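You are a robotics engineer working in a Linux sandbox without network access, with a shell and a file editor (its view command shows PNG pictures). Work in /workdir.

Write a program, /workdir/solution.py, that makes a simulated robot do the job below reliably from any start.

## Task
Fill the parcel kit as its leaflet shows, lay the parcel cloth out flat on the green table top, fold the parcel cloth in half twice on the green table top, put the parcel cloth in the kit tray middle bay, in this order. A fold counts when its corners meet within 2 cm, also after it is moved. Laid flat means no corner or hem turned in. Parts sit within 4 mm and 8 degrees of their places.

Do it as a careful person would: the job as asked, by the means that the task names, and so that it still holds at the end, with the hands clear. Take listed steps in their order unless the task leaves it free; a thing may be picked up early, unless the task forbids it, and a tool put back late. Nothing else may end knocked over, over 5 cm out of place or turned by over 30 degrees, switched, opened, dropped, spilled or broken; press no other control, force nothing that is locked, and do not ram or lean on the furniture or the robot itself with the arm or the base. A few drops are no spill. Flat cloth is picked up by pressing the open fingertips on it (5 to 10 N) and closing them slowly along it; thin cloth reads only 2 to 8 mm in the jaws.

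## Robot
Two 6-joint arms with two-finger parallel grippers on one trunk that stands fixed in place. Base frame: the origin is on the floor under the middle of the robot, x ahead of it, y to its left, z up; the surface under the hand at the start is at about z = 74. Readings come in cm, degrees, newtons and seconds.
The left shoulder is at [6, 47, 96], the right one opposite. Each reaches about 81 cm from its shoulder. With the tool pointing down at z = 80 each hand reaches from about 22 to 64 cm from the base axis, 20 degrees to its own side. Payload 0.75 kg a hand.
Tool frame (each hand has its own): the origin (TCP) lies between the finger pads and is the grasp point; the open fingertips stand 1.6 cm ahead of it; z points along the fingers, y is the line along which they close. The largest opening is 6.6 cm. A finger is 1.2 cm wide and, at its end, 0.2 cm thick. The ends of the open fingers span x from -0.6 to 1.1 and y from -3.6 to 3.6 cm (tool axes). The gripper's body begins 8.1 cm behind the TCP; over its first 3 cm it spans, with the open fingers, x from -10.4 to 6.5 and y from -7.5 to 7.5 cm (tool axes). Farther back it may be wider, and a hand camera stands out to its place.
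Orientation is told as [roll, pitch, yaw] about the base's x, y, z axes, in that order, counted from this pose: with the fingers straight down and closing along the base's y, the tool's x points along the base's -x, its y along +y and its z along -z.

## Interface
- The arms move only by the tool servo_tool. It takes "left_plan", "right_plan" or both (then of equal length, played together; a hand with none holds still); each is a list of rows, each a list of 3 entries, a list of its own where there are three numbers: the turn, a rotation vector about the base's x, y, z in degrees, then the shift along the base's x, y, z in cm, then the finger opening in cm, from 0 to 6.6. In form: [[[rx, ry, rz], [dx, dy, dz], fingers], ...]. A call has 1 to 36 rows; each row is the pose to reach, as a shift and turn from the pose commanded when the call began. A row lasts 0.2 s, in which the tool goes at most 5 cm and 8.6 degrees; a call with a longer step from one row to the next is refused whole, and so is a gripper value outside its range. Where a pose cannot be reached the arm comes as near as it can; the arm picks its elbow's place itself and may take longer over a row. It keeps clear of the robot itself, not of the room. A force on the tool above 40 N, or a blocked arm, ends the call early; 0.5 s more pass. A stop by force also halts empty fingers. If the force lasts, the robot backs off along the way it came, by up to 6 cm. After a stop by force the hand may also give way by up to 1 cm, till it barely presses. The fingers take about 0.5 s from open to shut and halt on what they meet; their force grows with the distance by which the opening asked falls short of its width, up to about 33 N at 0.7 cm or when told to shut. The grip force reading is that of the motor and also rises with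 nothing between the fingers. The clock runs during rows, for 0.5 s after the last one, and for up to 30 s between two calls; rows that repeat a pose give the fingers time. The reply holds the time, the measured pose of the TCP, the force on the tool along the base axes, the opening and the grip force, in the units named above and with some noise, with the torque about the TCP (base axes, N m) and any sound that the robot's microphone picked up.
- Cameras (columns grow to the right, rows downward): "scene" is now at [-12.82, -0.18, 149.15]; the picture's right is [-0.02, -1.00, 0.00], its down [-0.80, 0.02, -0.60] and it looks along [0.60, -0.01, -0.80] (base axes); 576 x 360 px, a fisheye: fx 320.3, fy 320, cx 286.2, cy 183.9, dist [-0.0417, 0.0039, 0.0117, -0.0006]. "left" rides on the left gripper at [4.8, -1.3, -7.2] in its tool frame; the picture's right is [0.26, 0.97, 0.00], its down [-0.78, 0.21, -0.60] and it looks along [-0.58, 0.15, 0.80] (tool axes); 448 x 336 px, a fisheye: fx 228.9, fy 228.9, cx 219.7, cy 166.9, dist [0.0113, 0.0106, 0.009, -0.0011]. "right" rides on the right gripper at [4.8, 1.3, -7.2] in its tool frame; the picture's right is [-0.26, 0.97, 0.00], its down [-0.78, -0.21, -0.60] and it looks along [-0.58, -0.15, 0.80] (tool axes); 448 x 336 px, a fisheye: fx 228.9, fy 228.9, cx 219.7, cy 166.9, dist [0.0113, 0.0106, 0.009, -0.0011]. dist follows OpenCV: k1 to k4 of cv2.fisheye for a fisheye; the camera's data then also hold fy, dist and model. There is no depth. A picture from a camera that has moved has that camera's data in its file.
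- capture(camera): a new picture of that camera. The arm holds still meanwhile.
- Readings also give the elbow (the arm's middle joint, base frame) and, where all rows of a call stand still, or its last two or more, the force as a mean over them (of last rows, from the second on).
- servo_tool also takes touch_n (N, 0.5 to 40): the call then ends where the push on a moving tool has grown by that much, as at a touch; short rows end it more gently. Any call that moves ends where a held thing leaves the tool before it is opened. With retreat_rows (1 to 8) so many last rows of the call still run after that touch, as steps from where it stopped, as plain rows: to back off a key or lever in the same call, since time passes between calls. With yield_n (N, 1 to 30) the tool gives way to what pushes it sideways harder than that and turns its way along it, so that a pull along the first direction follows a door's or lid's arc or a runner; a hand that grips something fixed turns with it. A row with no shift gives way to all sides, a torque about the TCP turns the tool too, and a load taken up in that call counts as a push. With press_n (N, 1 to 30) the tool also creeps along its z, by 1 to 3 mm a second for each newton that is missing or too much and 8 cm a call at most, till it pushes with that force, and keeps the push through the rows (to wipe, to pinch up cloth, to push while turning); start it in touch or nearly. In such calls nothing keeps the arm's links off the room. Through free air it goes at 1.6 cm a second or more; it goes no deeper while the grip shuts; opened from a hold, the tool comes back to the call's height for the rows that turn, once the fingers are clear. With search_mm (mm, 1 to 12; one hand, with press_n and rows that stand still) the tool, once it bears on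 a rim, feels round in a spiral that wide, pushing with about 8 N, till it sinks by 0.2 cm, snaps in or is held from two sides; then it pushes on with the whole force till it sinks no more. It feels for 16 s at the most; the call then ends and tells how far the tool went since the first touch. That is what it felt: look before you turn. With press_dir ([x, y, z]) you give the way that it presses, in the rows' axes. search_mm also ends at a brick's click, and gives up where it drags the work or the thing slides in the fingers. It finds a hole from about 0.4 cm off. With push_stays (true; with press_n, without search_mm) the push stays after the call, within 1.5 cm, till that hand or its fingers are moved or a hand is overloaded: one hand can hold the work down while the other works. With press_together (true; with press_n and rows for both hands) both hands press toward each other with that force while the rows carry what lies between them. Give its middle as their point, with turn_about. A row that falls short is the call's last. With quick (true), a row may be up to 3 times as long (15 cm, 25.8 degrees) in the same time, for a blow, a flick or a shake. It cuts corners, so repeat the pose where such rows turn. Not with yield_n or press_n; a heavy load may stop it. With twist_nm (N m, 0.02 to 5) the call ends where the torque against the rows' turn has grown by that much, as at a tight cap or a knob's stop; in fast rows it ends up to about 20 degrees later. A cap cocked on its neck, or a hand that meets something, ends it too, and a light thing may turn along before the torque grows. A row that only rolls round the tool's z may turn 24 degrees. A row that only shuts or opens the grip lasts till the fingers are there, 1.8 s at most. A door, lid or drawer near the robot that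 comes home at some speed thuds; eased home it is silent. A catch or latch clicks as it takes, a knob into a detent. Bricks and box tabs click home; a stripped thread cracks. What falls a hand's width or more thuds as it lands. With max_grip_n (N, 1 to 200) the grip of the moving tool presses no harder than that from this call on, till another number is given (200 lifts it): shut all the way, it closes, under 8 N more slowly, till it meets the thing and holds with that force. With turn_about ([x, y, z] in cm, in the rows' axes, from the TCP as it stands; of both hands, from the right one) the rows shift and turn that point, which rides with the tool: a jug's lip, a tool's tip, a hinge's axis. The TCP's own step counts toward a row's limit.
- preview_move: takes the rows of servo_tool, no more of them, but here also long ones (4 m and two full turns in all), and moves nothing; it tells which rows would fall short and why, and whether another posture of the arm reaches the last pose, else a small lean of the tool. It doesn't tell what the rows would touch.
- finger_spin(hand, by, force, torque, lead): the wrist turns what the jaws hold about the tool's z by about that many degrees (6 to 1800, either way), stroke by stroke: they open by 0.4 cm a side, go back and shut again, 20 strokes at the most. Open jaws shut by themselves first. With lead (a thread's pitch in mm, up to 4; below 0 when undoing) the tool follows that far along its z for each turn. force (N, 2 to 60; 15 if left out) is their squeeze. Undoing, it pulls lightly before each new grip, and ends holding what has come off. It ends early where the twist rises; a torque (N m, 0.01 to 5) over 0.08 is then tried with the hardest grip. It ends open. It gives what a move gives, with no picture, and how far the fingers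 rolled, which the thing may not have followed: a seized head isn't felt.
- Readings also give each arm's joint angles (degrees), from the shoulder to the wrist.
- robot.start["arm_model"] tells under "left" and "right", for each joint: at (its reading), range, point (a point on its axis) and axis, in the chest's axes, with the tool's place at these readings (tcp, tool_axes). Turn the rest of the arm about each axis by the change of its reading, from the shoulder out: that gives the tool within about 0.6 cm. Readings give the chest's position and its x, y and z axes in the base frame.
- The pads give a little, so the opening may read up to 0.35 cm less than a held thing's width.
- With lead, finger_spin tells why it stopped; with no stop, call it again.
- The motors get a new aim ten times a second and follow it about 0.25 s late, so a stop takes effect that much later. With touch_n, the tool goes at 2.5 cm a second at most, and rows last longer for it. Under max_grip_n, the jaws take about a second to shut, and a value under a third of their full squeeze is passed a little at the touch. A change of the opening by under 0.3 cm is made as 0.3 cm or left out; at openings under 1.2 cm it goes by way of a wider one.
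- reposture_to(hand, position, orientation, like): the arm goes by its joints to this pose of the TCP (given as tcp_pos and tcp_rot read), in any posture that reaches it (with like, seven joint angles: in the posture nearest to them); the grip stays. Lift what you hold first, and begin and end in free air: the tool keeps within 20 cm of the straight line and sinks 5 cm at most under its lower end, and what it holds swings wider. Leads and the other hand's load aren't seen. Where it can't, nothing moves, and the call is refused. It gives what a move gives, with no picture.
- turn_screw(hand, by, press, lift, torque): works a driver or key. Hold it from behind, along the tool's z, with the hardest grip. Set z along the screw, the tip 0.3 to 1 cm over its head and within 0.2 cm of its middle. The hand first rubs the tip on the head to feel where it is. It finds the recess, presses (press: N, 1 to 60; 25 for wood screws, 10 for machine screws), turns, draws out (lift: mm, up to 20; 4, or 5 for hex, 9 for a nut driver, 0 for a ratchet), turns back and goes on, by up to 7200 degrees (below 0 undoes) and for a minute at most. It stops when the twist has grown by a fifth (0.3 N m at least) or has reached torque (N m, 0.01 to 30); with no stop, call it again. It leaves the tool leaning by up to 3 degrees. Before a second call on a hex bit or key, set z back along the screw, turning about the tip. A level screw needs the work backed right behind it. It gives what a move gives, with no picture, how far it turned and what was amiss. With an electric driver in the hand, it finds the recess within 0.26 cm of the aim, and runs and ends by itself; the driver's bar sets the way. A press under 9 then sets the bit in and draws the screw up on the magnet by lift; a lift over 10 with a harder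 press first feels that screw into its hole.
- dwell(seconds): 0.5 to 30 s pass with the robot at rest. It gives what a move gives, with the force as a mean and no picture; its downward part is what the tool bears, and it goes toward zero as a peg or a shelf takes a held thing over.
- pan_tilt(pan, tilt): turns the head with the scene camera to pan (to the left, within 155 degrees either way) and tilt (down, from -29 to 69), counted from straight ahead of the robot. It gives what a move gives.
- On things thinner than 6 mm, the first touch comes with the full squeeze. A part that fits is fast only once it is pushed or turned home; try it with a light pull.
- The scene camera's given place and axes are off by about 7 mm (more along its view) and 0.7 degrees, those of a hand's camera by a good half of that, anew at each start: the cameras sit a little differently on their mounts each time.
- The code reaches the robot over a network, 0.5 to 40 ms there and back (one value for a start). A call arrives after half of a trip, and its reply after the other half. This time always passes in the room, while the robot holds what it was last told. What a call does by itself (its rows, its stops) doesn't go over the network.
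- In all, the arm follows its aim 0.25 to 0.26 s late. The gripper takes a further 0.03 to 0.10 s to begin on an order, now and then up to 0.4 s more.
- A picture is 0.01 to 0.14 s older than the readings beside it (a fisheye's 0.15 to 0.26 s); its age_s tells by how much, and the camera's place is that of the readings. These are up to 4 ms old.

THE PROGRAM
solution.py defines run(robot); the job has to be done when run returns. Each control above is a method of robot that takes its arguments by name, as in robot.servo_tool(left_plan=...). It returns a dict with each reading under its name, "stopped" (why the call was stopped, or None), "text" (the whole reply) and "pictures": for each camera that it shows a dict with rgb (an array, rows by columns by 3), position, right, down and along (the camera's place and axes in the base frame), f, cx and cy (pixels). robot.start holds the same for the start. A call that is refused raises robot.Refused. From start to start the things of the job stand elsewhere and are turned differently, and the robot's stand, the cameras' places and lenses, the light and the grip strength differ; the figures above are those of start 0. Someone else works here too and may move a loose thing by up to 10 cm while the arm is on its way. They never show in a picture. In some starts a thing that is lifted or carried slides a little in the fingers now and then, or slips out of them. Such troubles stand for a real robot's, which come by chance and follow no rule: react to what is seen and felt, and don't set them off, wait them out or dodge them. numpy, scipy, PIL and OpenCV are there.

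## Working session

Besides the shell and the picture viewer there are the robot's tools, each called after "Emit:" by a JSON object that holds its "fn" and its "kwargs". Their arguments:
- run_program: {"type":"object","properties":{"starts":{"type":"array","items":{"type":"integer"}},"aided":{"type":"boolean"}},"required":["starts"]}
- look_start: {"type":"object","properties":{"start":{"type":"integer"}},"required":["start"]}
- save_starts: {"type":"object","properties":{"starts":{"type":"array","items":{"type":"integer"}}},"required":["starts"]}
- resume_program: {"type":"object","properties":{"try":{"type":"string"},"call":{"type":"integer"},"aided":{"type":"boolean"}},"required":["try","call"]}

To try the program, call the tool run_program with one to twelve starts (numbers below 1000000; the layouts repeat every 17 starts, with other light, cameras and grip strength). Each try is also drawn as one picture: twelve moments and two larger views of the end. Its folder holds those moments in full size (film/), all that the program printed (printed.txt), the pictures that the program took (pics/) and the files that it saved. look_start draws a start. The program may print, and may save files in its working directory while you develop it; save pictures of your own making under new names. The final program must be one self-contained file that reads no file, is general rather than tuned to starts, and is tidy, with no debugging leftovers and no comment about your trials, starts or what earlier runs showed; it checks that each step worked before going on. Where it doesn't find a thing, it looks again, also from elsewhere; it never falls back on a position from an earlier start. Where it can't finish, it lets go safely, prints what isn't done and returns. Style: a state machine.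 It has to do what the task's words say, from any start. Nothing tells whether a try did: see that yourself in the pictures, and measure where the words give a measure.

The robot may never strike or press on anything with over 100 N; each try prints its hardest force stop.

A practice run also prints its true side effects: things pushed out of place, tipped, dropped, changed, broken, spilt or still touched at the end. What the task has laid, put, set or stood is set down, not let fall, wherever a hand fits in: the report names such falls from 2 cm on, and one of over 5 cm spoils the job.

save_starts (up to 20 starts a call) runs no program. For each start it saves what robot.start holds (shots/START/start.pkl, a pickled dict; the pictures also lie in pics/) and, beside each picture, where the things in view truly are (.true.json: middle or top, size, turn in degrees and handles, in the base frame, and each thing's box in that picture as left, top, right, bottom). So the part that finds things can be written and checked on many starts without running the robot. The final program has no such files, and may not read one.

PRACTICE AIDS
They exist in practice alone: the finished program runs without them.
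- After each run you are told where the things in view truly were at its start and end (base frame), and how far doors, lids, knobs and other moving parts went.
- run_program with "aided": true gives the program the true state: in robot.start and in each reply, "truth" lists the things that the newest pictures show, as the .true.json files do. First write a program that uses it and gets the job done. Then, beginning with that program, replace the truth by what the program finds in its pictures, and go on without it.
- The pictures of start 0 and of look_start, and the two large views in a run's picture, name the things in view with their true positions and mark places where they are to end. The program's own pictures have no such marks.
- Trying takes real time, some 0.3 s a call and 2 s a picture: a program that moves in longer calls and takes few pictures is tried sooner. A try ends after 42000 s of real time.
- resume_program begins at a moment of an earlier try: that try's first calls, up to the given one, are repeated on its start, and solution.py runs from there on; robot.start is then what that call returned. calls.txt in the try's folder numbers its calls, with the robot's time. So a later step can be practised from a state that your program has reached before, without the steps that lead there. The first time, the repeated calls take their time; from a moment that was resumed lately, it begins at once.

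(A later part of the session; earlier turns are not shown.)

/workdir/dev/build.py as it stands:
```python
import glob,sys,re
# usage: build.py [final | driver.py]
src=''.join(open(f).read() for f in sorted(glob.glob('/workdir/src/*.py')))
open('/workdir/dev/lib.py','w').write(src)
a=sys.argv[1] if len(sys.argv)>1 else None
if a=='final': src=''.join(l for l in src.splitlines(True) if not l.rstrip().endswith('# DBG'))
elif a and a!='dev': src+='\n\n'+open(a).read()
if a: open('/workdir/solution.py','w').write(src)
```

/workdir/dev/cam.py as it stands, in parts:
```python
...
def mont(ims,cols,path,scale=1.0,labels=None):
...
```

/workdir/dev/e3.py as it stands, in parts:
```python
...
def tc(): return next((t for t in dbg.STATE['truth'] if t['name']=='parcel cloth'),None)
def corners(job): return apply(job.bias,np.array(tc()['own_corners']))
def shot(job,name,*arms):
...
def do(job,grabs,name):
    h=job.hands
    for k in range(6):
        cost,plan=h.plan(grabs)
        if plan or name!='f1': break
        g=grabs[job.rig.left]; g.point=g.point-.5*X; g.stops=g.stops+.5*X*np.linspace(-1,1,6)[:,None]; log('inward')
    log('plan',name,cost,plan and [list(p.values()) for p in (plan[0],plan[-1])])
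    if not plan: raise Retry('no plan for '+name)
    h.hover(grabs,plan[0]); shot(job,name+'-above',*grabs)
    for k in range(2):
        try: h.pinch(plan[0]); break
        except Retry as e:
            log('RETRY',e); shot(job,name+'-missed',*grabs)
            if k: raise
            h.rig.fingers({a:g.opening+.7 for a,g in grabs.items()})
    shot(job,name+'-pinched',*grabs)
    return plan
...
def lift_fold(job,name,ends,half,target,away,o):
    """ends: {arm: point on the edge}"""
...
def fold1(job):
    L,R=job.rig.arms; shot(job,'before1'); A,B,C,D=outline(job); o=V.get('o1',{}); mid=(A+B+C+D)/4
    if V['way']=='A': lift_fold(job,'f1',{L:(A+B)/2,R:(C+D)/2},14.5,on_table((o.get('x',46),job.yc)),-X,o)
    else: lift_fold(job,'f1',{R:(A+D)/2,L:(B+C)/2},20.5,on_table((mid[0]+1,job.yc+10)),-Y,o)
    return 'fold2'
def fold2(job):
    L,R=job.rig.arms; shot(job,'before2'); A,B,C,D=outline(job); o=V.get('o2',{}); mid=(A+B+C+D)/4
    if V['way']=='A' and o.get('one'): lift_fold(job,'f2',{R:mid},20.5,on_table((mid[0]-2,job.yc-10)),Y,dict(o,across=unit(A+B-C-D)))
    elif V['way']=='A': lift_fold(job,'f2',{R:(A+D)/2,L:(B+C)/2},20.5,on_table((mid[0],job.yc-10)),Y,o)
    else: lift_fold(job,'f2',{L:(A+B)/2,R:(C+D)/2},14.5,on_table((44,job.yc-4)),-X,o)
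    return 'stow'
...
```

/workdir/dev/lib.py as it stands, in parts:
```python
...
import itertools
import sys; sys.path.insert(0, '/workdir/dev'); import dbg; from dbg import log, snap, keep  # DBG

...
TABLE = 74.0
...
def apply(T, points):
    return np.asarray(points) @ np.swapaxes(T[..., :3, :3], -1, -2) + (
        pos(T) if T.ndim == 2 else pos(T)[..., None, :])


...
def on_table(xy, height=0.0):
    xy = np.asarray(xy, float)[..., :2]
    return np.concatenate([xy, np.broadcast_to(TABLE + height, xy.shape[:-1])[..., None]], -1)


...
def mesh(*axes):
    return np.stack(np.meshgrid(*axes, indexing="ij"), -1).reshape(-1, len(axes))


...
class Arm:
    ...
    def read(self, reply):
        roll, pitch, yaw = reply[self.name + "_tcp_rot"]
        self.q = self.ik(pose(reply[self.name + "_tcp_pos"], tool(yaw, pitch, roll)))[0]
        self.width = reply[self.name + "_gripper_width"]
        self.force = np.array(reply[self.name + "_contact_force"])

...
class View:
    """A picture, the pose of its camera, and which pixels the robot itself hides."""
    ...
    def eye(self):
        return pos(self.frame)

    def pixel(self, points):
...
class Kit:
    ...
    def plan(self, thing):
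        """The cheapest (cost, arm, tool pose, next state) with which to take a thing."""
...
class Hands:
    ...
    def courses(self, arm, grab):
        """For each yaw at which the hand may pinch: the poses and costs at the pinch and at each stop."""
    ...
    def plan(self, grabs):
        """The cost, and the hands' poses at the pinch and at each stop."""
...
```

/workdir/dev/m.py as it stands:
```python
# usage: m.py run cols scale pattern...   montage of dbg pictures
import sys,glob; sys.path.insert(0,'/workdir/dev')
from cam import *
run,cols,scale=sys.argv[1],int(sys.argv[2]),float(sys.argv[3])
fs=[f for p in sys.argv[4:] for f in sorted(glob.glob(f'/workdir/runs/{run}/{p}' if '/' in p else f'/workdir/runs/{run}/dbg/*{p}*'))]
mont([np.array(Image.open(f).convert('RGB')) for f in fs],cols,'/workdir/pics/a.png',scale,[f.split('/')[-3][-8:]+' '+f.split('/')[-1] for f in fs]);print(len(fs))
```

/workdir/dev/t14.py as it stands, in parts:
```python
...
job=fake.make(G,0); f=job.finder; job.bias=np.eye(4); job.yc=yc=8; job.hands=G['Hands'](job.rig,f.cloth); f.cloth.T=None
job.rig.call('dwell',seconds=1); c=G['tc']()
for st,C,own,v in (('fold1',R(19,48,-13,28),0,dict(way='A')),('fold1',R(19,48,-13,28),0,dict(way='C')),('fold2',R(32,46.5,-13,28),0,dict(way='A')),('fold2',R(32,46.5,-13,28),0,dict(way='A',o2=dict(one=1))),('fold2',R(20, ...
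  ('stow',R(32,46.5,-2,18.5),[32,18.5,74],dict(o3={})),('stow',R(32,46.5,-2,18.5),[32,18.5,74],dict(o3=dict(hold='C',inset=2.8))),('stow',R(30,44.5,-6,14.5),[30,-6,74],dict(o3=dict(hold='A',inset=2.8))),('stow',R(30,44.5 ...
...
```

```bash
cd /workdir && python3 - <<'E'
s=open('dev/e3.py').read()
a=s.index("    for k in range(6):\n        cost,plan=h.plan(grabs)"); b=s.index("    log('plan',name,cost")
s=s[:a]+"    cost,plan=h.plan(grabs)\n    if not plan:\n        for a,g in grabs.items(): log('plan?',a.name,[[round(c.min(),1) for _,c in co] for co in list(h.courses(a,g))[::3]])\n"+s[b:]
open('dev/e3.py','w').write(s)
E
python3 dev/build.py dev/e3.py; sed -i "s/'plan',/'plan','plan?',/" dev/t14.py; python3 dev/t14.py 2>&1 | sed 's/np.float64//g' | cut -c1-420
```

```text
[2 0] plan f1 1.61 ((P(33.51 26.35 75.60|x 93.0|z 0.000 0.000 -1.000) P(33.53 -11.02 75.69|x -93.0|z -0.011 -0.208 -0.978)) (P(46.01 26.85 76.30|x 93.0|z 0.000 0.000 -1.000) P(46.01 -10.85 76.30|x -93.0|z 0.000 0.000 -1.000)))
    fold1 {'way': 'A'} cpu 6.9
[26 26] plan? right ((2.70 0.30 0.30 0.20 0.20 0.20 0.30 1.50 3.40 inf) (2.50 0.30 0.30 0.20 0.20 0.20 0.30 1.10 2.40 inf))
[26 26] plan? left ((0.40 0.20 0.40 1.60 0.80 0.40 0.20 0.20 0.30 0.40) (0.40 0.20 0.30 1.60 0.80 0.30 0.20 0.20 0.20 0.30) (0.80 0.50 0.60 1.90 1.20 0.70 0.50 0.70 1.00 1.20) (0.80 0.50 0.70 1.90 1.20 0.70 0.50 0.70 1.00 1.20))
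[26 26] plan f1 inf None
FAILED fold1 {'way': 'C'} no plan for f1
    fold1 {'way': 'C'} cpu 2.5
[27 26] plan f2 11.80 ((P(32.66 7.46 75.94|x -177.0|z 0.587 0.031 -0.809) P(45.35 7.49 75.60|x 177.0|z 0.000 0.000 -1.000)) (P(32.70 -2.24 76.14|x -179.7|z 0.568 0.152 -0.809) P(45.18 -1.38 76.19|x 178.5|z 0.105 -0.393 -0.914)))
    fold2 {'way': 'A'} cpu 3.1
[52 62] plan? right ()
[52 62] plan f2 inf None
FAILED fold2 {'way': 'A', 'o2': {'one': 1}} no plan for f2
    fold2 {'way': 'A', 'o2': {'one': 1}} cpu 0.0
[53 62] plan f2 4.15 ((P(34.50 17.19 75.79|x 93.0|z 0.011 -0.208 -0.978) P(34.48 -1.02 75.91|x -93.0|z 0.021 0.406 -0.914)) (P(43.93 12.93 76.32|x 92.7|z 0.054 -0.201 -0.978) P(43.84 -5.25 76.26|x -91.9|z 0.105 0.393 -0.914)))
    fold2 {'way': 'C', 'o2': {}} cpu 7.7
[78 87] stow CD [39.25 -0.   74.  ] -90.00 [ 25.75 -33.    75.4 ] 17.00
[78 87] plan st 2.29 ((P(38.67 -0.00 75.69|x -0.0|z 0.208 -0.000 -0.978)) (P(25.75 -32.75 77.00|x -90.0|z 0.000 0.000 -1.000)))
    stow {'o3': {}} cpu 1.9
[100 124] stow C [44.88  0.29 74.  ] -90.00 [ 26.04 -38.63  75.4 ] 20.81
[100 124] plan st 3.51 ((P(44.40 -0.03 75.69|x 32.8|z 0.175 0.113 -0.978)) (P(26.14 -38.19 76.95|x -57.0|z -0.147 -0.147 -0.978)))
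    stow {'o3': {'hold': 'C', 'inset': 2.8}} cpu 1.7
[121 160] stow A [31.62 -3.71 74.  ] -90.00 [ 26.04 -27.37  75.4 ] 20.81
[121 160] plan st 2.29 ((P(31.41 -3.58 75.60|x -32.8|z 0.000 0.000 -1.000)) (P(26.17 -27.16 77.00|x -122.8|z 0.000 0.000 -1.000)))
    stow {'o3': {'hold': 'A', 'inset': 2.8}} cpu 1.9
[143 196] stow BC [42.5   4.25 74.  ] -90.00 [ 34.   -38.25  75.4 ] 11.00
[143 196] plan st 3.23 ((P(42.48 3.83 75.91|x -92.5|z 0.018 0.406 -0.914)) (P(34.25 -38.26 77.00|x 177.5|z 0.000 0.000 -1.000)))
    stow {'o3': {'hold': 'BC'}} cpu 2.1
```

```bash
cd /workdir && python3 - <<'E'
s=open('dev/e3.py').read()
s=s.replace("on_table((mid[0]+1,job.yc+10)),-Y,o)","on_table((mid[0]+1.5,job.yc-12)),Y,o)")
s=s.replace("lift_fold(job,'f2',{R:mid},20.5,on_table((mid[0]-2,job.yc-10))","lift_fold(job,'f2',{L:mid},20.5,on_table((32,job.yc-14))")
s=s.replace("20.5,on_table((mid[0],job.yc-10)),Y,o)","20.5,on_table((mid[0],job.yc-12)),Y,o)")
s=s.replace("14.5,on_table((44,job.yc-4)),-X,o)","14.5,on_table((40,job.yc-10)),-X,o)")
open('dev/e3.py','w').write(s)
E
python3 dev/build.py dev/e3.py; sed -i "s/R(20,49,-2,18.5)/R(20,49,-4,16.5)/" dev/t14.py; python3 dev/t14.py 2>&1 | sed 's/np.float64//g' | cut -c1-320 | head -11
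echo "010_start0 010_start3" > dev/resume.txt
echo '[{"seed":0,"way":"A","o2":{"one":1}},{"seed":3,"way":"C","o3":{"hold":"CD"}}]' > dev/queue.json; cat runs/010_start3/calls.txt | sed -n 88,91p
```

```text
[2 0] plan f1 1.61 ((P(33.51 26.35 75.60|x 93.0|z 0.000 0.000 -1.000) P(33.53 -11.02 75.69|x -93.0|z -0.011 -0.208 -0.978)) (P(46.01 26.85 76.30|x 93.0|z 0.000 0.000 -1.000) P(46.01 -10.85 76.30|x -93.0|z 0.000 0.000 -1.000)))
    fold1 {'way': 'A'} cpu 6.7
[26 26] plan f1 6.53 ((P(20.49 7.50 75.79|x -0.0|z -0.208 0.000 -0.978) P(46.02 7.47 75.69|x 3.0|z 0.208 0.011 -0.978)) (P(21.89 -3.76 76.30|x -0.6|z -0.147 -0.147 -0.978) P(47.40 -3.56 76.09|x 5.6|z 0.288 -0.288 -0.914)))
    fold1 {'way': 'C'} cpu 4.1
[52 67] plan f2 12.30 ((P(32.66 7.46 75.94|x -177.0|z 0.587 0.031 -0.809) P(45.35 7.49 75.60|x 177.0|z 0.000 0.000 -1.000)) (P(32.70 -4.24 76.14|x -179.7|z 0.568 0.152 -0.809) P(45.18 -3.38 76.19|x 178.5|z 0.105 -0.393 -0.914)))
    fold2 {'way': 'A'} cpu 2.7
[77 104] plan f2 1.47 ((P(39.50 7.49 75.60|x 177.0|z 0.000 0.000 -1.000)) (P(32.16 -5.69 76.28|x 177.4|z 0.054 -0.201 -0.978)))
    fold2 {'way': 'A', 'o2': {'one': 1}} cpu 1.9
[97 136] plan f2 4.46 ((P(34.50 15.19 75.79|x 93.0|z 0.011 -0.208 -0.978) P(34.51 -3.02 75.91|x -88.5|z -0.011 0.407 -0.914)) (P(39.84 7.25 76.26|x 91.9|z 0.105 -0.393 -0.914) P(40.23 -10.84 76.30|x -89.1|z -0.147 0.147 -0.978)))
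    fold2 {'way': 'C', 'o2': {}} cpu 8.8
[122 162] stow CD [39.25 -0.   74.  ] -90.00 [ 25.75 -33.    75.4 ] 17.00
88 240.0 s capture
89 240.0 s capture
90 240.1 s capture
91 240.1 s capture
```

Emit:
{"fn": "resume_program", "kwargs": {"try": "010_start0", "call": 77, "aided": true}}

```text
start 0: the program ran to its end; ended at 342 s after 86 calls; force stops 0; side effects: pk black on the floor; pk pink on the floor; pk wax0 on the floor; picture: runs/011_start0/film.png
truly, at the start (base frame, cm): black foam block middle [31.9, 47.0, 76.0], turned 25.0 degrees; pink foam block middle [37.4, 27.6, 76.0], turned -78.0 degrees; thread reel middle [31.7, 17.3, 77.1], turned -95.0 degrees; gum bottle middle [49.0, -13.1, 77.9], turned -147.0 degrees; gum bottle middle [25.4, 0.3, 77.9], turned 121.0 degrees; thread reel middle [44.3, 42.9, 77.1], turned 8.0 degrees; candle middle [20.9, 21.1, 78.2], turned -86.0 degrees; wax stick middle [23.5, 11.9, 74.8], turned -105.0 degrees; parcel seal middle [37.6, 17.2, 78.2], turned 145.0 degrees; wax stick middle [32.1, -0.3, 74.8], turned -114.0 degrees; candle middle [42.1, -8.7, 78.2], turned -118.0 degrees; parcel cloth middle [46.1, 7.1, 75.7], its own corners [[35.1, 14.5, 74.1], [46.9, 14.5, 74.1], [61.2, 4.0, 74.1], [42.1, -6.3, 74.1]], 32% lying open; green table top top [47.0, 0.0, 74.0], turned -90.0 degrees; kit tray middle bay top [34.0, -33.0, 74.4], turned -90.0 degrees; parcel kit leaflet middle [62.2, 37.2, 87.3], turned -89.0 degrees; kit tray middle [34.0, -33.0, 75.5], turned -90.0 degrees
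truly, at the end (base frame, cm): thread reel middle [49.7, 30.9, 75.7], turned 138.0 degrees; gum bottle middle [33.9, -92.3, 75.6], turned -154.0 degrees; gum bottle middle [24.0, -90.8, 77.9], turned -29.0 degrees; thread reel middle [44.3, 42.9, 77.1], turned 8.0 degrees; candle middle [29.3, 75.3, 75.0], turned 146.0 degrees; parcel seal middle [19.4, 83.9, 75.2], turned -94.0 degrees; wax stick middle [24.3, -102.2, 74.8], turned 61.0 degrees; candle middle [24.6, -98.9, 75.0], turned -141.0 degrees; parcel cloth middle [37.3, -32.3, 76.5], its own corners [[38.0, -23.4, 78.1], [47.0, -33.9, 74.1], [46.6, -24.2, 77.2], [35.1, -24.9, 74.5]], 28% lying open; green table top top [47.0, 0.0, 74.0], turned -90.0 degrees; kit tray middle bay top [34.0, -33.0, 74.4], turned -90.0 degrees; kit tray middle [34.0, -33.0, 75.5], turned -90.0 degrees
```

Emit:
{"fn": "resume_program", "kwargs": {"try": "010_start3", "call": 90, "aided": true}}

```text
start 3: the program ran to its end; ended at 240 s after 1 calls; force stops 0; side effects: pk gum0 on the floor; pk candle0 on the floor; picture: runs/012_start3/film.png
truly, at the start (base frame, cm): black foam block middle [38.5, 30.0, 76.0], turned -82.0 degrees; pink foam block middle [33.2, 17.3, 76.0], turned -87.0 degrees; thread reel middle [36.3, 5.9, 77.1], turned 78.0 degrees; gum bottle middle [35.8, -22.2, 77.9], turned -14.0 degrees; gum bottle middle [25.3, -24.5, 77.9], turned 9.0 degrees; thread reel middle [50.0, 10.5, 77.1], turned -76.0 degrees; candle middle [24.9, 7.0, 78.2], turned -88.0 degrees; wax stick middle [20.5, -5.8, 74.8], turned -104.0 degrees; parcel seal middle [35.0, -13.2, 78.2], turned -97.0 degrees; wax stick middle [29.3, -1.7, 74.8], turned -125.0 degrees; candle middle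 [34.7, -28.9, 78.2], turned -58.0 degrees; parcel cloth middle [48.1, -9.7, 75.9], its own corners [[36.3, -4.2, 74.1], [50.5, -5.1, 74.1], [65.4, -6.2, 74.1], [46.7, -25.4, 74.1]], 35% lying open; green table top top [47.0, -15.0, 74.0], turned -90.0 degrees; kit tray middle bay top [34.0, -48.0, 74.4], turned -90.0 degrees; kit tray middle [34.0, -48.0, 75.5], turned -90.0 degrees; parcel kit leaflet middle [63.7, 20.5, 87.3], turned -90.0 degrees
truly, at the end (base frame, cm): black foam block middle [24.3, 84.7, 80.7], turned -29.0 degrees; pink foam block middle [15.6, 89.2, 81.4], turned -167.0 degrees; thread reel middle [25.4, 83.7, 85.8], turned -161.0 degrees; gum bottle middle [9.6, -90.3, 1.6], turned 137.0 degrees; gum bottle middle [25.3, -24.5, 77.9], turned 9.0 degrees; thread reel middle [20.4, 80.0, 84.2], turned -51.0 degrees; candle middle [58.8, 62.1, 1.0], turned 124.0 degrees; wax stick middle [23.0, 93.0, 79.5], turned -17.0 degrees; parcel seal middle [42.2, -118.8, 75.2], turned 106.0 degrees; wax stick middle [22.8, 86.0, 83.5], turned -61.0 degrees; candle middle [34.7, -28.9, 78.2], turned -58.0 degrees; parcel cloth middle [34.1, 7.8, 74.1], its own corners [[19.8, 28.4, 74.5], [48.2, 27.9, 74.1], [48.3, -13.6, 74.1], [19.2, -11.6, 74.1]], 97% lying open; green table top top [47.0, -15.0, 74.0], turned -90.0 degrees; kit tray middle bay top [34.0, -48.0, 74.4], turned -90.0 degrees; parcel kit leaflet middle [63.7, 20.5, 87.3], turned -90.0 degrees; kit tray middle [34.0, -48.0, 75.5], turned -90.0 degrees
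fold1: no plan for f1
```

```bash
cd /workdir; ls runs | tail -4; cat runs/011_start0/log.txt | sed 's/np.float64//g' | cut -c1-300; echo; cat runs/012_start3/log.txt | sed 's/np.float64//g' | cut -c1-400
```

```text
010_start6
010_start8
011_start0
012_start3
[77 196] resumed (0.05 /workdir/runs/010_start0/keep/ck0077.pkl)
[77 196] V {'rel': 0, 'f1': 0, 'f2': 0, 'st': 0, 'seed': 0, 'way': 'A', 'o2': {'one': 1}} Mon Dec 28 14:48:52 2026 /workdir/runs/011_start0
[77 196] STATE fold1 CHECKPOINT 77 28.13 -10.55 195.90
[78 196] SHOT before1 ((19.10 27.70 74.80) (47.90 27.30 74.10) (47.50 -14.40 74.10) (18.50 -12.60 74.80)) open 0.98 top 75.30 d01 28.8 d32 29.1 d03 40.3 d12 41.7 w 6.53 6.57 tips
[78 196] plan f1 0.98 ((P(33.46 25.83 75.60|x 92.4|z 0.000 0.000 -1.000) P(33.06 -11.88 75.60|x -93.6|z 0.000 0.000 -1.000)) (P(46.01 26.85 76.30|x 93.0|z 0.000 0.000 -1.000) P(46.01 -10.85 76.30|x -93.0|z 0.000 0.000 -1.000)))
[81 200] SHOT f1-above ((19.10 27.70 74.80) (47.90 27.30 74.10) (47.50 -14.40 74.10) (18.50 -12.60 74.80)) open 0.98 top 75.30 d01 28.8 d32 29.1 d03 40.3 d12 41.7 w 3.04 2.97 tips [33.4 26.2 80.9] [ 33.1 -12.1  81.1]
[84 205] pressed (([ 0.14 -0.1   0.19] [ 1.2  0.2 13.3]) ([0.03 0.08 0.19] [-0.6  0.9 11.5]))
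[85 207] shut (([ 0.2  -0.11  0.18] [ 0.8 -0.6 12.3] 0.23) ([0.06 0.09 0.2 ] [-3.6 -3.  10.6] 0.00))
[86 209] lifted (0.23 0.00)
[88 213] RETRY a pinch caught no cloth
[90 213] SHOT f1-missed ((20.70 28.20 74.80) (46.50 27.40 74.10) (47.20 -14.20 74.10) (18.10 -12.90 74.30)) open 0.95 top 76.50 d01 25.8 d32 29.1 d03 41.2 d12 41.7 w 3.04 3.00 tips [33.2 26.2 82.5] [ 33.1 -12.4  82.3]
[94 219] pressed (([-0.02 -0.05  0.19] [-3.3  2.  13. ]) ([0.11 0.11 0.19] [ 2.7  3.7 11.7]))
[95 226] shut (([ 0.1  -0.01  0.19] [-1.2  0.2 12.8] 0.43) ([-0.04  0.12  0.18] [-0.6  0.5 11.2] 0.46))
[96 227] lifted (0.23 0.23)
[98 227] SHOT f1-pinched ((22.10 28.40 74.70) (45.00 26.90 74.10) (44.50 -14.80 74.10) (19.90 -13.00 74.10)) open 0.83 top 78.30 d01 23.0 d32 24.7 d03 41.5 d12 41.7 w 0.23 0.23 tips [33.4 26.1 75.6] [ 33.1 -12.1  75.5]
[100 231] SHOT f1-hang ((28.30 29.40 77.30) (29.50 27.50 77.30) (27.00 -13.10 77.60) (27.80 -12.00 75.50)) open 0.13 top 91.90 d01 2.2 d32 2.5 d03 41.4 d12 40.7 w 0.23 0.23 tips
[103 235] SHOT f1-over ((34.30 28.90 75.10) (35.80 28.10 74.50) (34.50 -13.40 74.50) (32.80 -12.50 74.10)) open 0.49 top 77.50 d01 1.8 d32 2.0 d03 41.5 d12 41.4 w 0.23 0.23 tips [46.  26.9 74.8] [ 46.1 -11.   75.1]
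[107 244] SHOT f1-free ((34.00 28.80 74.90) (35.50 27.90 74.40) (34.50 -13.30 74.50) (32.80 -12.50 74.10)) open 0.51 top 76.30 d01 1.8 d32 1.9 d03 41.3 d12 41.2 w 2.01 2.05 tips [45.9 27.1 81.6] [ 46.4 -11.1  81.8]
[110 246] SHOT f1-done ((34.00 28.80 74.90) (35.50 27.90 74.40) (34.50 -13.30 74.50) (32.80 -12.50 74.10)) open 0.51 top 76.30 d01 1.8 d32 1.9 d03 41.3 d12 41.2 w 6.57 6.53 tips [40.  25.7 93.9] [40.3 -9.9 93.2]
[111 246] SHOT f1-done ((34.00 28.80 74.90) (35.50 27.90 74.40) (34.50 -13.30 74.50) (32.80 -12.50 74.10)) open 0.51 top 76.30 d01 1.8 d32 1.9 d03 41.3 d12 41.2 w 6.57 6.53 tips
[111 246] RESULT f1 d01 1.8 d32 1.9 d03 41.3 d12 41.2 max 42.1 outline ((34.00 28.80) (48.10 28.10) (47.40 -12.80) (32.80 -12.50)) top 76.30 open 0.51
[111 246] STATE fold2 CHECKPOINT 111 40.80 -10.54 245.80
[112 246] SHOT before2 ((34.00 28.80 74.90) (35.50 27.90 74.40) (34.50 -13.30 74.50) (32.80 -12.50 74.10)) open 0.51 top 76.30 d01 1.8 d32 1.9 d03 41.3 d12 41.2 w 6.57 6.53 tips
[112 246] plan f2 0.86 ((P(40.31 7.89 75.60|x 1.8|z 0.000 0.000 -1.000)) (P(31.66 -5.69 76.25|x 3.3|z 0.054 -0.201 -0.978)))
[114 252] SHOT f2-above ((34.00 28.80 74.90) (35.50 27.90 74.40) (34.50 -13.30 74.50) (32.80 -12.50 74.10)) open 0.51 top 76.30 d01 1.8 d32 1.9 d03 41.3 d12 41.2 w 2.97 6.53 tips [40.6  7.9 81.2]
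[117 257] pressed (([ 0.09 -0.14  0.29] [-2.9  3.2 11.1]))
[118 259] shut (([ 0.09 -0.1   0.28] [-3.3  4.1 11.1] 0.00))
[120 262] lifted (0.00)
[122 266] RETRY a pinch caught no cloth
[123 266] SHOT f2-missed ((33.90 28.30 74.80) (35.40 27.40 74.40) (34.50 -13.10 74.50) (32.80 -12.30 74.10)) open 0.50 top 76.30 d01 1.8 d32 1.9 d03 40.6 d12 40.5 w 3.00 6.53 tips [40.3  8.  82.3]
[127 272] pressed (([ 0.25 -0.25  0.27] [ 3.7 -4.5 10. ]))
[128 274] shut (([0.32 0.02 0.27] [-1.   2.1  9.9] 0.17))
[129 276] lifted (0.17)
[130 276] SHOT f2-pinched ((33.60 26.90 74.90) (35.10 26.60 74.40) (34.80 -13.00 74.70) (32.70 -11.20 74.10)) open 0.48 top 77.00 d01 1.6 d32 2.8 d03 38.1 d12 39.6 w 0.17 6.53 tips [40.7  7.8 75.5]
[132 281] SHOT f2-hang ((25.70 18.60 76.50) (40.40 17.00 74.70) (36.30 7.90 74.80) (27.00 14.70 76.00)) open 0.14 top 97.20 d01 14.8 d32 11.6 d03 4.1 d12 10.0 w 0.17 6.53 tips
[134 287] SHOT f2-over ((23.90 12.10 74.60) (40.50 16.10 74.70) (34.70 3.00 74.10) (27.20 9.90 74.10)) open 0.27 top 78.50 d01 17.0 d32 10.1 d03 4.1 d12 14.3 w 0.17 6.53 tips [32.3 -6.2 75.2]
[137 290] SHOT f2-free ((23.90 12.10 74.60) (40.50 16.20 74.70) (34.70 2.90 74.10) (27.10 9.80 74.10)) open 0.27 top 78.40 d01 17.1 d32 10.2 d03 4.0 d12 14.5 w 1.98 6.53 tips [32.4 -6.3 82.2]
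[140 296] SHOT f2-done ((23.90 12.10 74.60) (40.50 16.20 74.70) (34.70 2.90 74.10) (27.10 9.80 74.10)) open 0.27 top 78.40 d01 17.1 d32 10.2 d03 4.0 d12 14.5 w 6.60 6.53 tips [39.2 19.6 94. ] [ 29.2 -16.6  90.2]
[141 296] SHOT f2-done ((23.90 12.10 74.60) (40.50 16.20 74.70) (34.70 2.90 74.10) (27.10 9.80 74.10)) open 0.27 top 78.40 d01 17.1 d32 10.2 d03 4.0 d12 14.5 w 6.60 6.53 tips
[141 296] RESULT f2 d01 17.1 d32 10.2 d03 4.0 d12 14.5 max 17.1 outline ((23.90 12.10) (40.50 16.20) (35.00 -6.90) (24.80 -7.90)) top 78.40 open 0.27
[141 296] STATE stow CHECKPOINT 141 40.10 -17.35 296.00
[142 296] SHOT before3 ((23.90 12.10 74.60) (40.50 16.20 74.70) (34.70 2.90 74.10) (27.10 9.80 74.10)) open 0.27 top 78.40 d01 17.1 d32 10.2 d03 4.0 d12 14.5 w 6.60 6.53 tips
[142 296] stow CD [30.09 -5.41 74.  ] -83.45 [ 25.09 -33.05  75.4 ] 18.19
[142 296] plan st 1.39 ((P(29.84 -5.38 75.60|x -8.6|z 0.000 0.000 -1.000)) (P(25.42 -32.88 76.98|x -92.3|z -0.201 0.054 -0.978)))
[144 303] SHOT st-above ((23.90 12.10 74.60) (40.50 16.20 74.70) (34.70 2.90 74.10) (27.10 9.80 74.10)) open 0.27 top 78.40 d01 17.1 d32 10.2 d03 4.0 d12 14.5 w 6.60 3.04 tips [30.1 -5.4 81.3]
[147 308] pressed (([0.05 0.1  0.26] [-1.7 -2.9 11.8]))
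[149 316] shut (([0.15 0.13 0.42] [0.8 0.  1.8] 0.73))
[150 318] lifted (0.20)
[151 318] SHOT st-pinched ((23.10 10.60 74.60) (41.00 15.80 74.70) (34.50 2.40 74.10) (26.70 9.00 74.10)) open 0.26 top 78.30 d01 18.6 d32 10.1 d03 4.0 d12 14.9 w 6.60 0.20 tips [30.  -5.6 75.2]
[153 323] SHOT st-hang ((18.90 9.60 92.50) (36.10 5.70 75.70) (31.60 3.60 74.10) (22.10 9.70 89.80)) open 0.10 top 105.80 d01 24.3 d32 19.3 d03 4.2 d12 5.2 w 6.60 0.20 tips
[155 331] SHOT st-bay ((51.70 -26.10 81.60) (49.00 -33.10 74.70) (47.50 -23.40 76.50) (47.90 -23.50 81.00)) open 0.14 top 97.60 d01 10.2 d32 4.5 d03 4.6 d12 10.0 w 6.60 0.20 tips
[157 336] SHOT st-over ((37.90 -23.10 78.10) (47.00 -33.70 74.10) (46.60 -23.90 77.20) (34.90 -24.70 74.50)) open 0.27 top 81.50 d01 14.5 d32 12.0 d03 4.9 d12 10.3 w 6.60 0.20 tips [ 25.3 -33.   75.2]
[160 339] SHOT st-free ((37.90 -23.10 78.10) (47.00 -33.60 74.10) (46.50 -23.90 77.20) (35.00 -24.70 74.50)) open 0.28 top 81.40 d01 14.4 d32 11.8 d03 4.9 d12 10.2 w 6.60 1.98 tips [ 25.  -33.2  81.9]
[162 342] SHOT stowed ((37.90 -23.10 78.10) (47.00 -33.60 74.10) (46.50 -23.90 77.20) (35.00 -24.70 74.50)) open 0.28 top 81.40 d01 14.4 d32 11.8 d03 4.9 d12 10.2 w 6.60 1.98 tips [ 34.7 -30.4  92.5]
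[163 342] SHOT stowed ((37.90 -23.10 78.10) (47.00 -33.60 74.10) (46.50 -23.90 77.20) (35.00 -24.70 74.50)) open 0.28 top 81.40 d01 14.4 d32 11.8 d03 4.9 d12 10.2 w 6.60 1.98 tips
[163 342] RESULT stow d01 14.4 d32 11.8 d03 4.9 d12 10.2 max 14.9 outline ((21.80 -29.70) (22.00 -29.40) (46.50 -23.90) (45.40 -41.50)) top 81.40 open 0.28
[163 342] END Mon Dec 28 15:08:36 2026

[90 240] resumed (0.04 /workdir/runs/010_start3/keep/ck0090.pkl)
[90 240] V {'rel': 1, 'f1': 3, 'f2': 0, 'st': 1, 'seed': 3, 'way': 'C', 'o3': {'hold': 'CD'}} Mon Dec 28 15:32:21 2026 /workdir/runs/012_start3
[90 240] STATE fold1 CHECKPOINT 90 28.32 -8.98 240.00
[91 240] SHOT before1 ((19.90 28.40 74.50) (48.30 27.70 74.10) (48.20 -13.80 74.10) (19.10 -11.60 74.10)) open 0.97 top 75.40 d01 28.4 d32 29.2 d03 40.0 d12 41.5 w 6.58 6.58 tips
[91 240] plan? right ()
[91 240] plan? left ((0.70 0.40 0.60 0.50 0.50 0.50 0.60 1.00 1.30 1.80) (0.60 0.40 0.60 0.50 0.50 0.40 0.60 1.00 1.30 1.80) (0.50 0.30 0.40 0.20 0.20 0.30 0.40 0.90 1.30 1.80) (0.60 0.30 0.40 0.30 0.30 0.30 0.40 1.00 1.30 1.90))
[91 240] plan f1 inf None
[91 240] RETRY no plan for f1
[91 240] STATE recover CHECKPOINT 91 28.32 -8.98 240.00
[91 240] END Mon Dec 28 15:32:23 2026
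```

```bash
cd /workdir
python3 dev/m.py 011_start0 4 0.9 'f1-above' 'f1-missed' 'f1-pinched' 'f1-hang' 'f1-over' 'f1-free' 'f1-done_left' 'f1-done_right' 'f2-missed' 'f2-pinched' 'f2-hang'
```

```text
16
```

View /workdir/pics/a.png

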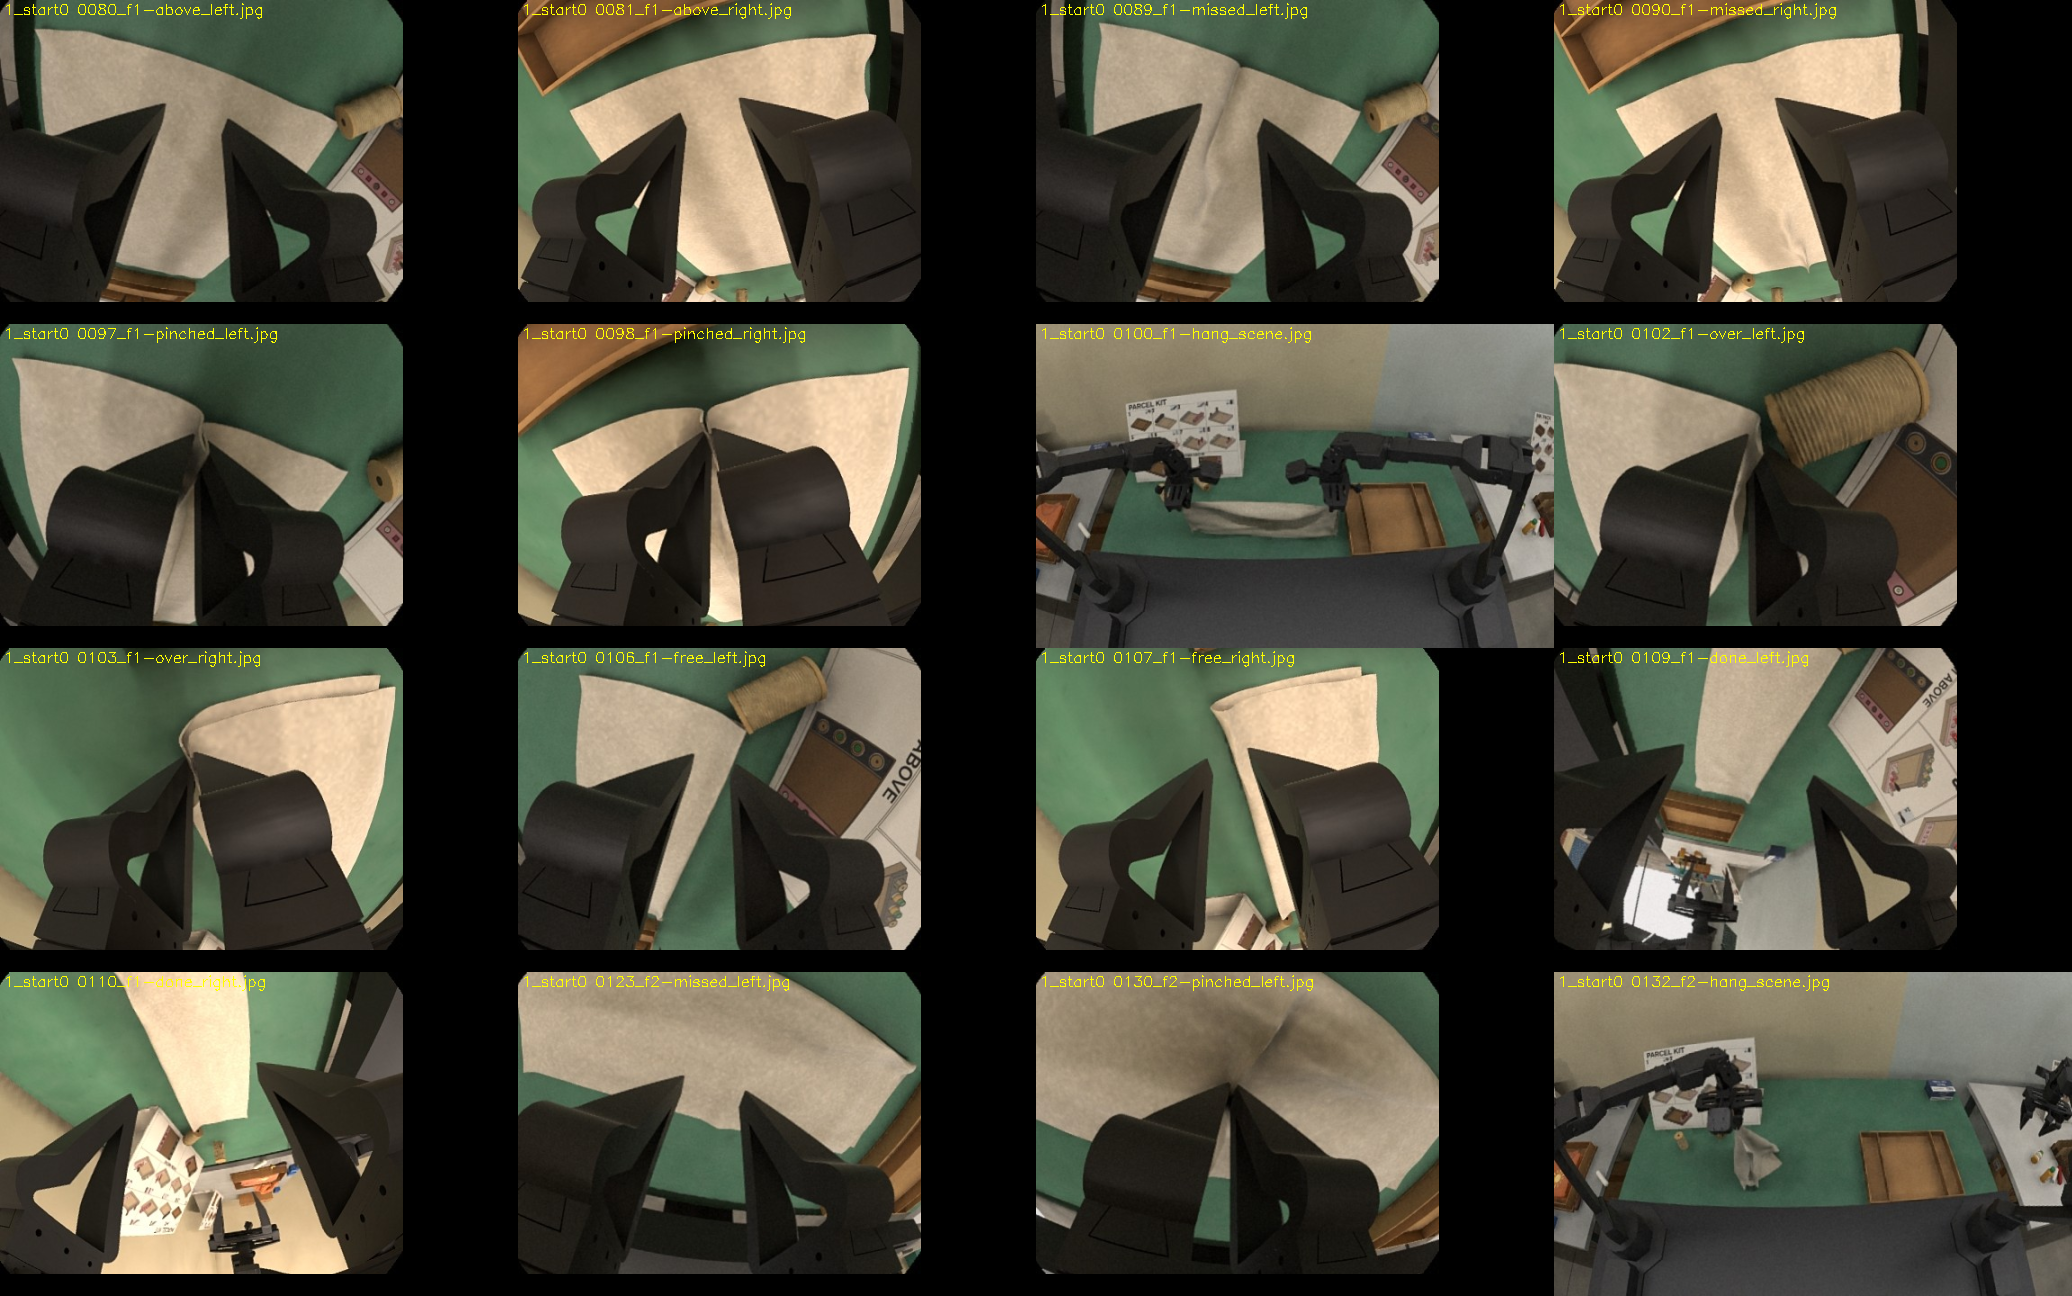

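```bash
cd /workdir && sed -n 1,135p src/b_vision.py
```

```text
# ---------------------------------------------------------------- pictures

# Each material runs from a lit to a shaded end in (log R/G, log G/B, log G), all taken
# relative to the table top in the same picture; the last number is its spread in colour.
MATERIALS = {
    "table": ((0.00, 0.00, 0.15), (0.04, -0.01, -0.9), 0.050),
    "black": ((0.37, -0.21, -0.5), (0.35, -0.17, -1.9), 0.055),
    "robot": ((0.36, -0.13, -0.6), (0.33, -0.05, -2.2), 0.055),
    "pink": ((0.63, -0.26, 0.35), (0.72, -0.27, -0.6), 0.045),
    "cavity": ((0.75, -0.28, -0.6), (0.95, -0.28, -1.5), 0.060),
    "wood": ((0.61, 0.17, 0.25), (0.72, 0.30, -0.9), 0.045),
    "thread": ((0.50, 0.12, 0.45), (0.50, 0.15, -0.5), 0.045),
    "amber": ((0.62, 0.50, 0.25), (0.70, 1.15, -0.4), 0.085),
    "cap": ((-0.20, 0.16, 0.25), (-0.42, 0.30, -0.5), 0.070),
    "white": ((0.35, -0.14, 0.90), (0.35, -0.12, -0.2), 0.030),
    "tinted": ((0.34, -0.05, 0.45), (0.28, 0.08, -0.35), 0.032),
    "cloth": ((0.41, -0.10, 0.70), (0.42, -0.05, -0.6), 0.030),
    "wax": ((0.85, -0.20, 0.05), (1.50, -0.03, -0.9), 0.085),
    "handle": ((0.62, -0.05, -0.5), (0.78, 0.12, -1.4), 0.075),
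}
STAND = (np.array([-30.0, -59.0, 0.0]), np.array([17.9, 59.0, 83.7]))


class View:
    """A picture, the pose of its camera, and which pixels the robot itself hides."""

    def __init__(self, picture, frame, reference=None):
        self.lens = tuple(picture[k] for k in ("f", "fy", "cx", "cy", "dist"))
        self.frame = frame
        self.rgb = np.asarray(picture["rgb"], np.uint8)
        self.hidden = np.zeros(self.rgb.shape[:2], np.uint8)
        self.arm = self.q = None
        self.floor = 0.0
        logs = self.logs().reshape(-1, 3)[::5]
        green = logs[(logs[:, 0] < -0.14) & (logs[:, 1] > 0.05) & (logs[:, 2] > 3.8)]
        if len(green) < 0.02 * len(logs) and reference is not None:
            self.reference = reference
        else:
            green = green[norm(green[:, :2] - np.median(green[:, :2], 0)) < 0.08]
            self.reference = np.median(green, 0)
        self.maps = None

    def logs(self):
        L = np.log(cv2.GaussianBlur(self.rgb.astype(np.float32), (0, 0), 0.7) + 4)
        return np.dstack([L[..., 0] - L[..., 1], L[..., 1] - L[..., 2], L[..., 1]])

    def share(self, *materials):
        """For each pixel, the chance that it shows one of these materials."""
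        if self.maps is None:
            colour = self.logs() - self.reference.astype(np.float32)
            noise = 0.015 * np.exp(-np.minimum(colour[..., 2], 0))
            odds = {}
            for name, (lit, shaded, spread) in MATERIALS.items():
                scale = np.float32([1 / spread, 1 / spread, 1 / 0.16])
                way = np.float32(np.subtract(shaded, lit)) * scale
                miss = (colour - np.float32(lit)) * scale
                miss -= np.clip(miss @ way / (way @ way), 0, 1)[..., None] * way
                widen = 1 + (noise / spread) ** 2
                square = (miss[..., 0] ** 2 + miss[..., 1] ** 2) / widen + miss[..., 2] ** 2
                odds[name] = (1 + square / 6) ** -4.5
            total = sum(odds.values()) + 0.004
            self.maps = {name: np.uint8(255 * value / total) for name, value in odds.items()}
        return sum(self.maps[name].astype(np.float32) for name in materials) / 255

    @property
    def eye(self):
        return pos(self.frame)

    def pixel(self, points):
        local = (np.asarray(points) - self.eye) @ self.frame[:3, :3]
        f, fy, cx, cy, k = self.lens
        radius = norm(local[..., :2]) + 1e-9
        angle = np.minimum(np.arctan2(radius, local[..., 2]), 1.6)
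        a2 = angle * angle
        bent = angle * (1 + a2 * (k[0] + a2 * (k[1] + a2 * (k[2] + a2 * k[3])))) / radius
        return np.stack([cx + f * bent * local[..., 0], cy + fy * bent * local[..., 1]], -1)

    def hide(self, points, grow=0):
        """Marks the convex body with these corners as hidden."""
        a, b = np.triu_indices(len(points), 1)
        share = np.linspace(0, 1, 5)[:, None, None]
        pixels = self.pixel((points[a] * share + points[b] * (1 - share)).reshape(-1, 3))
        hull = cv2.convexHull(np.int32(pixels.round()))
        cv2.fillConvexPoly(self.hidden, hull, 1)
        if grow:
            cv2.polylines(self.hidden, [hull], True, 1, 2 * grow)

    def hide_fingers(self, T, opening):
        for finger in finger_points(opening, (TIP, -5, -7)):
            self.hide(apply(T, finger), 4)
        dark = cv2.morphologyEx(np.uint8(self.share("black", "robot") > 0.3), cv2.MORPH_OPEN, np.ones((3, 3)))
        self.hidden &= cv2.dilate(cv2.morphologyEx(dark, cv2.MORPH_CLOSE, np.ones((9, 9))), np.ones((7, 7)))

    def hide_balls(self, centres, radii):
        for (u, v), size in zip(self.pixel(centres), self.lens[0] * radii / norm(centres - self.eye)):
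            cv2.circle(self.hidden, (int(u), int(v)), int(size) + 2, 1, -1)

    def sees(self, points):
        u = self.pixel(points)
        height, width = self.hidden.shape
        inside = (u > 2).all(-1) & (u < (width - 3, height - 3)).all(-1)
        inside &= norm(u - self.lens[2:4]) < 1.08 * self.lens[0]
        rays = points - self.eye
        drop = np.clip((STAND[1][2] - self.eye[2]) / np.minimum(rays[..., 2], -1e-6), 0, 1)
        behind_stand = (drop < 1) & (self.eye[0] + drop * rays[..., 0] < STAND[1][0])
        inside &= points[..., 2] > self.floor
        return inside & ~behind_stand & (sample(self.hidden, u, cv2.INTER_NEAREST) == 0)


def sample(image, pixels, how=cv2.INTER_LINEAR):
    flat = np.float32(pixels).reshape(-1, 2)
    count = len(flat)
    flat = np.vstack([flat, np.zeros((1024 - count % 1024, 2), np.float32)]).reshape(-1, 1024, 2)
    values = cv2.remap(image, flat, None, how, borderMode=cv2.BORDER_REPLICATE)
    return values.reshape((-1,) + image.shape[2:])[:count].reshape(np.shape(pixels)[:-1] + image.shape[2:])


class Chart:
    """A grid over a level patch, rows along x and columns along y."""

    def __init__(self, low, high, step):
        self.low, self.step = np.array(low[:2], float), step
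        axes = [np.arange(a, b, step) for a, b in zip(low[:2], high[:2])]
        self.xy = mesh(*axes).reshape(len(axes[0]), len(axes[1]), 2)

    def draw(self, view, image, z):
        """The image as it lies at height z, and where the view sees it."""
        points = on_table(self.xy, z - TABLE)
        return sample(image, view.pixel(points)), view.sees(points)

    def place(self, cells):
        return self.low + self.step * np.asarray(cells, float)

    def cell(self, xy):
        return (np.asarray(xy)[..., :2] - self.low) / self.step
```

```bash
cd /workdir && cat > dev/cv.py <<'E'
# helpers to look at kept cloth views offline
import sys,glob,pickle; sys.path.insert(0,'/workdir/dev')
import dbg; dbg.ECHO[0]=True
from lib import *
from cam import mont
def load(f):
    d=pickle.load(open(f,'rb')); v=View.__new__(View); v.__dict__.update(rgb=d['rgb'],lens=d['lens'],frame=d['frame'],hidden=d['hidden'],reference=d['reference'],maps=None); v.d=d
    t=next((t for t in d['truth'] if t['name']=='parcel cloth'),None); v.C=apply(d['bias'],np.array(t['own_corners'])) if t else None; v.name=f.split('/')[-3][-9:]+' '+f.split('/')[-1][4:-4]; return v
def views(run,pat): return [load(f) for f in sorted(glob.glob(f'/workdir/runs/{run}/keep/view*_{pat}.pkl'))]
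def ortho(v,c,half=22,step=.1,h=.1,mark=True):
    g=np.arange(half,-half,-step); P=on_table(mesh(g+c[0],g+c[1]),h).reshape(len(g),len(g),3)
    m=v.pixel(P).astype(np.float32); im=cv2.remap(v.rgb,m[...,0],m[...,1],cv2.INTER_LINEAR)
    if mark and v.C is not None:
        for k,p in enumerate(v.C):
            p=v.eye+(p-v.eye)*(TABLE+h-v.eye[2])/(p[2]-v.eye[2]); u=(int((c[1]+half-p[1])/step),int((c[0]+half-p[0])/step)); cv2.circle(im,u,3,(255,0,0),-1); cv2.putText(im,str(k),(u[0]+4,u[1]-4),0,.5,(255,0,0),1)
    return im
E
cat > dev/t15.py <<'E'
from cv import *
ims=[];lab=[]
for s in (0,1,2,3,4,5,6,8,10,13,15,16):
    vs=[v for v in views(f'010_start{s}','heap') if v.d['arm']]
    v=vs[-1]; ims.append(ortho(v,v.C.mean(0),20,.1,.3)); lab.append(v.name+v.d['arm'])
mont(ims,4,'/workdir/pics/a.png',1.15,lab)
E
python3 dev/build.py; cd dev && python3 t15.py
```

```text
(no output)
```

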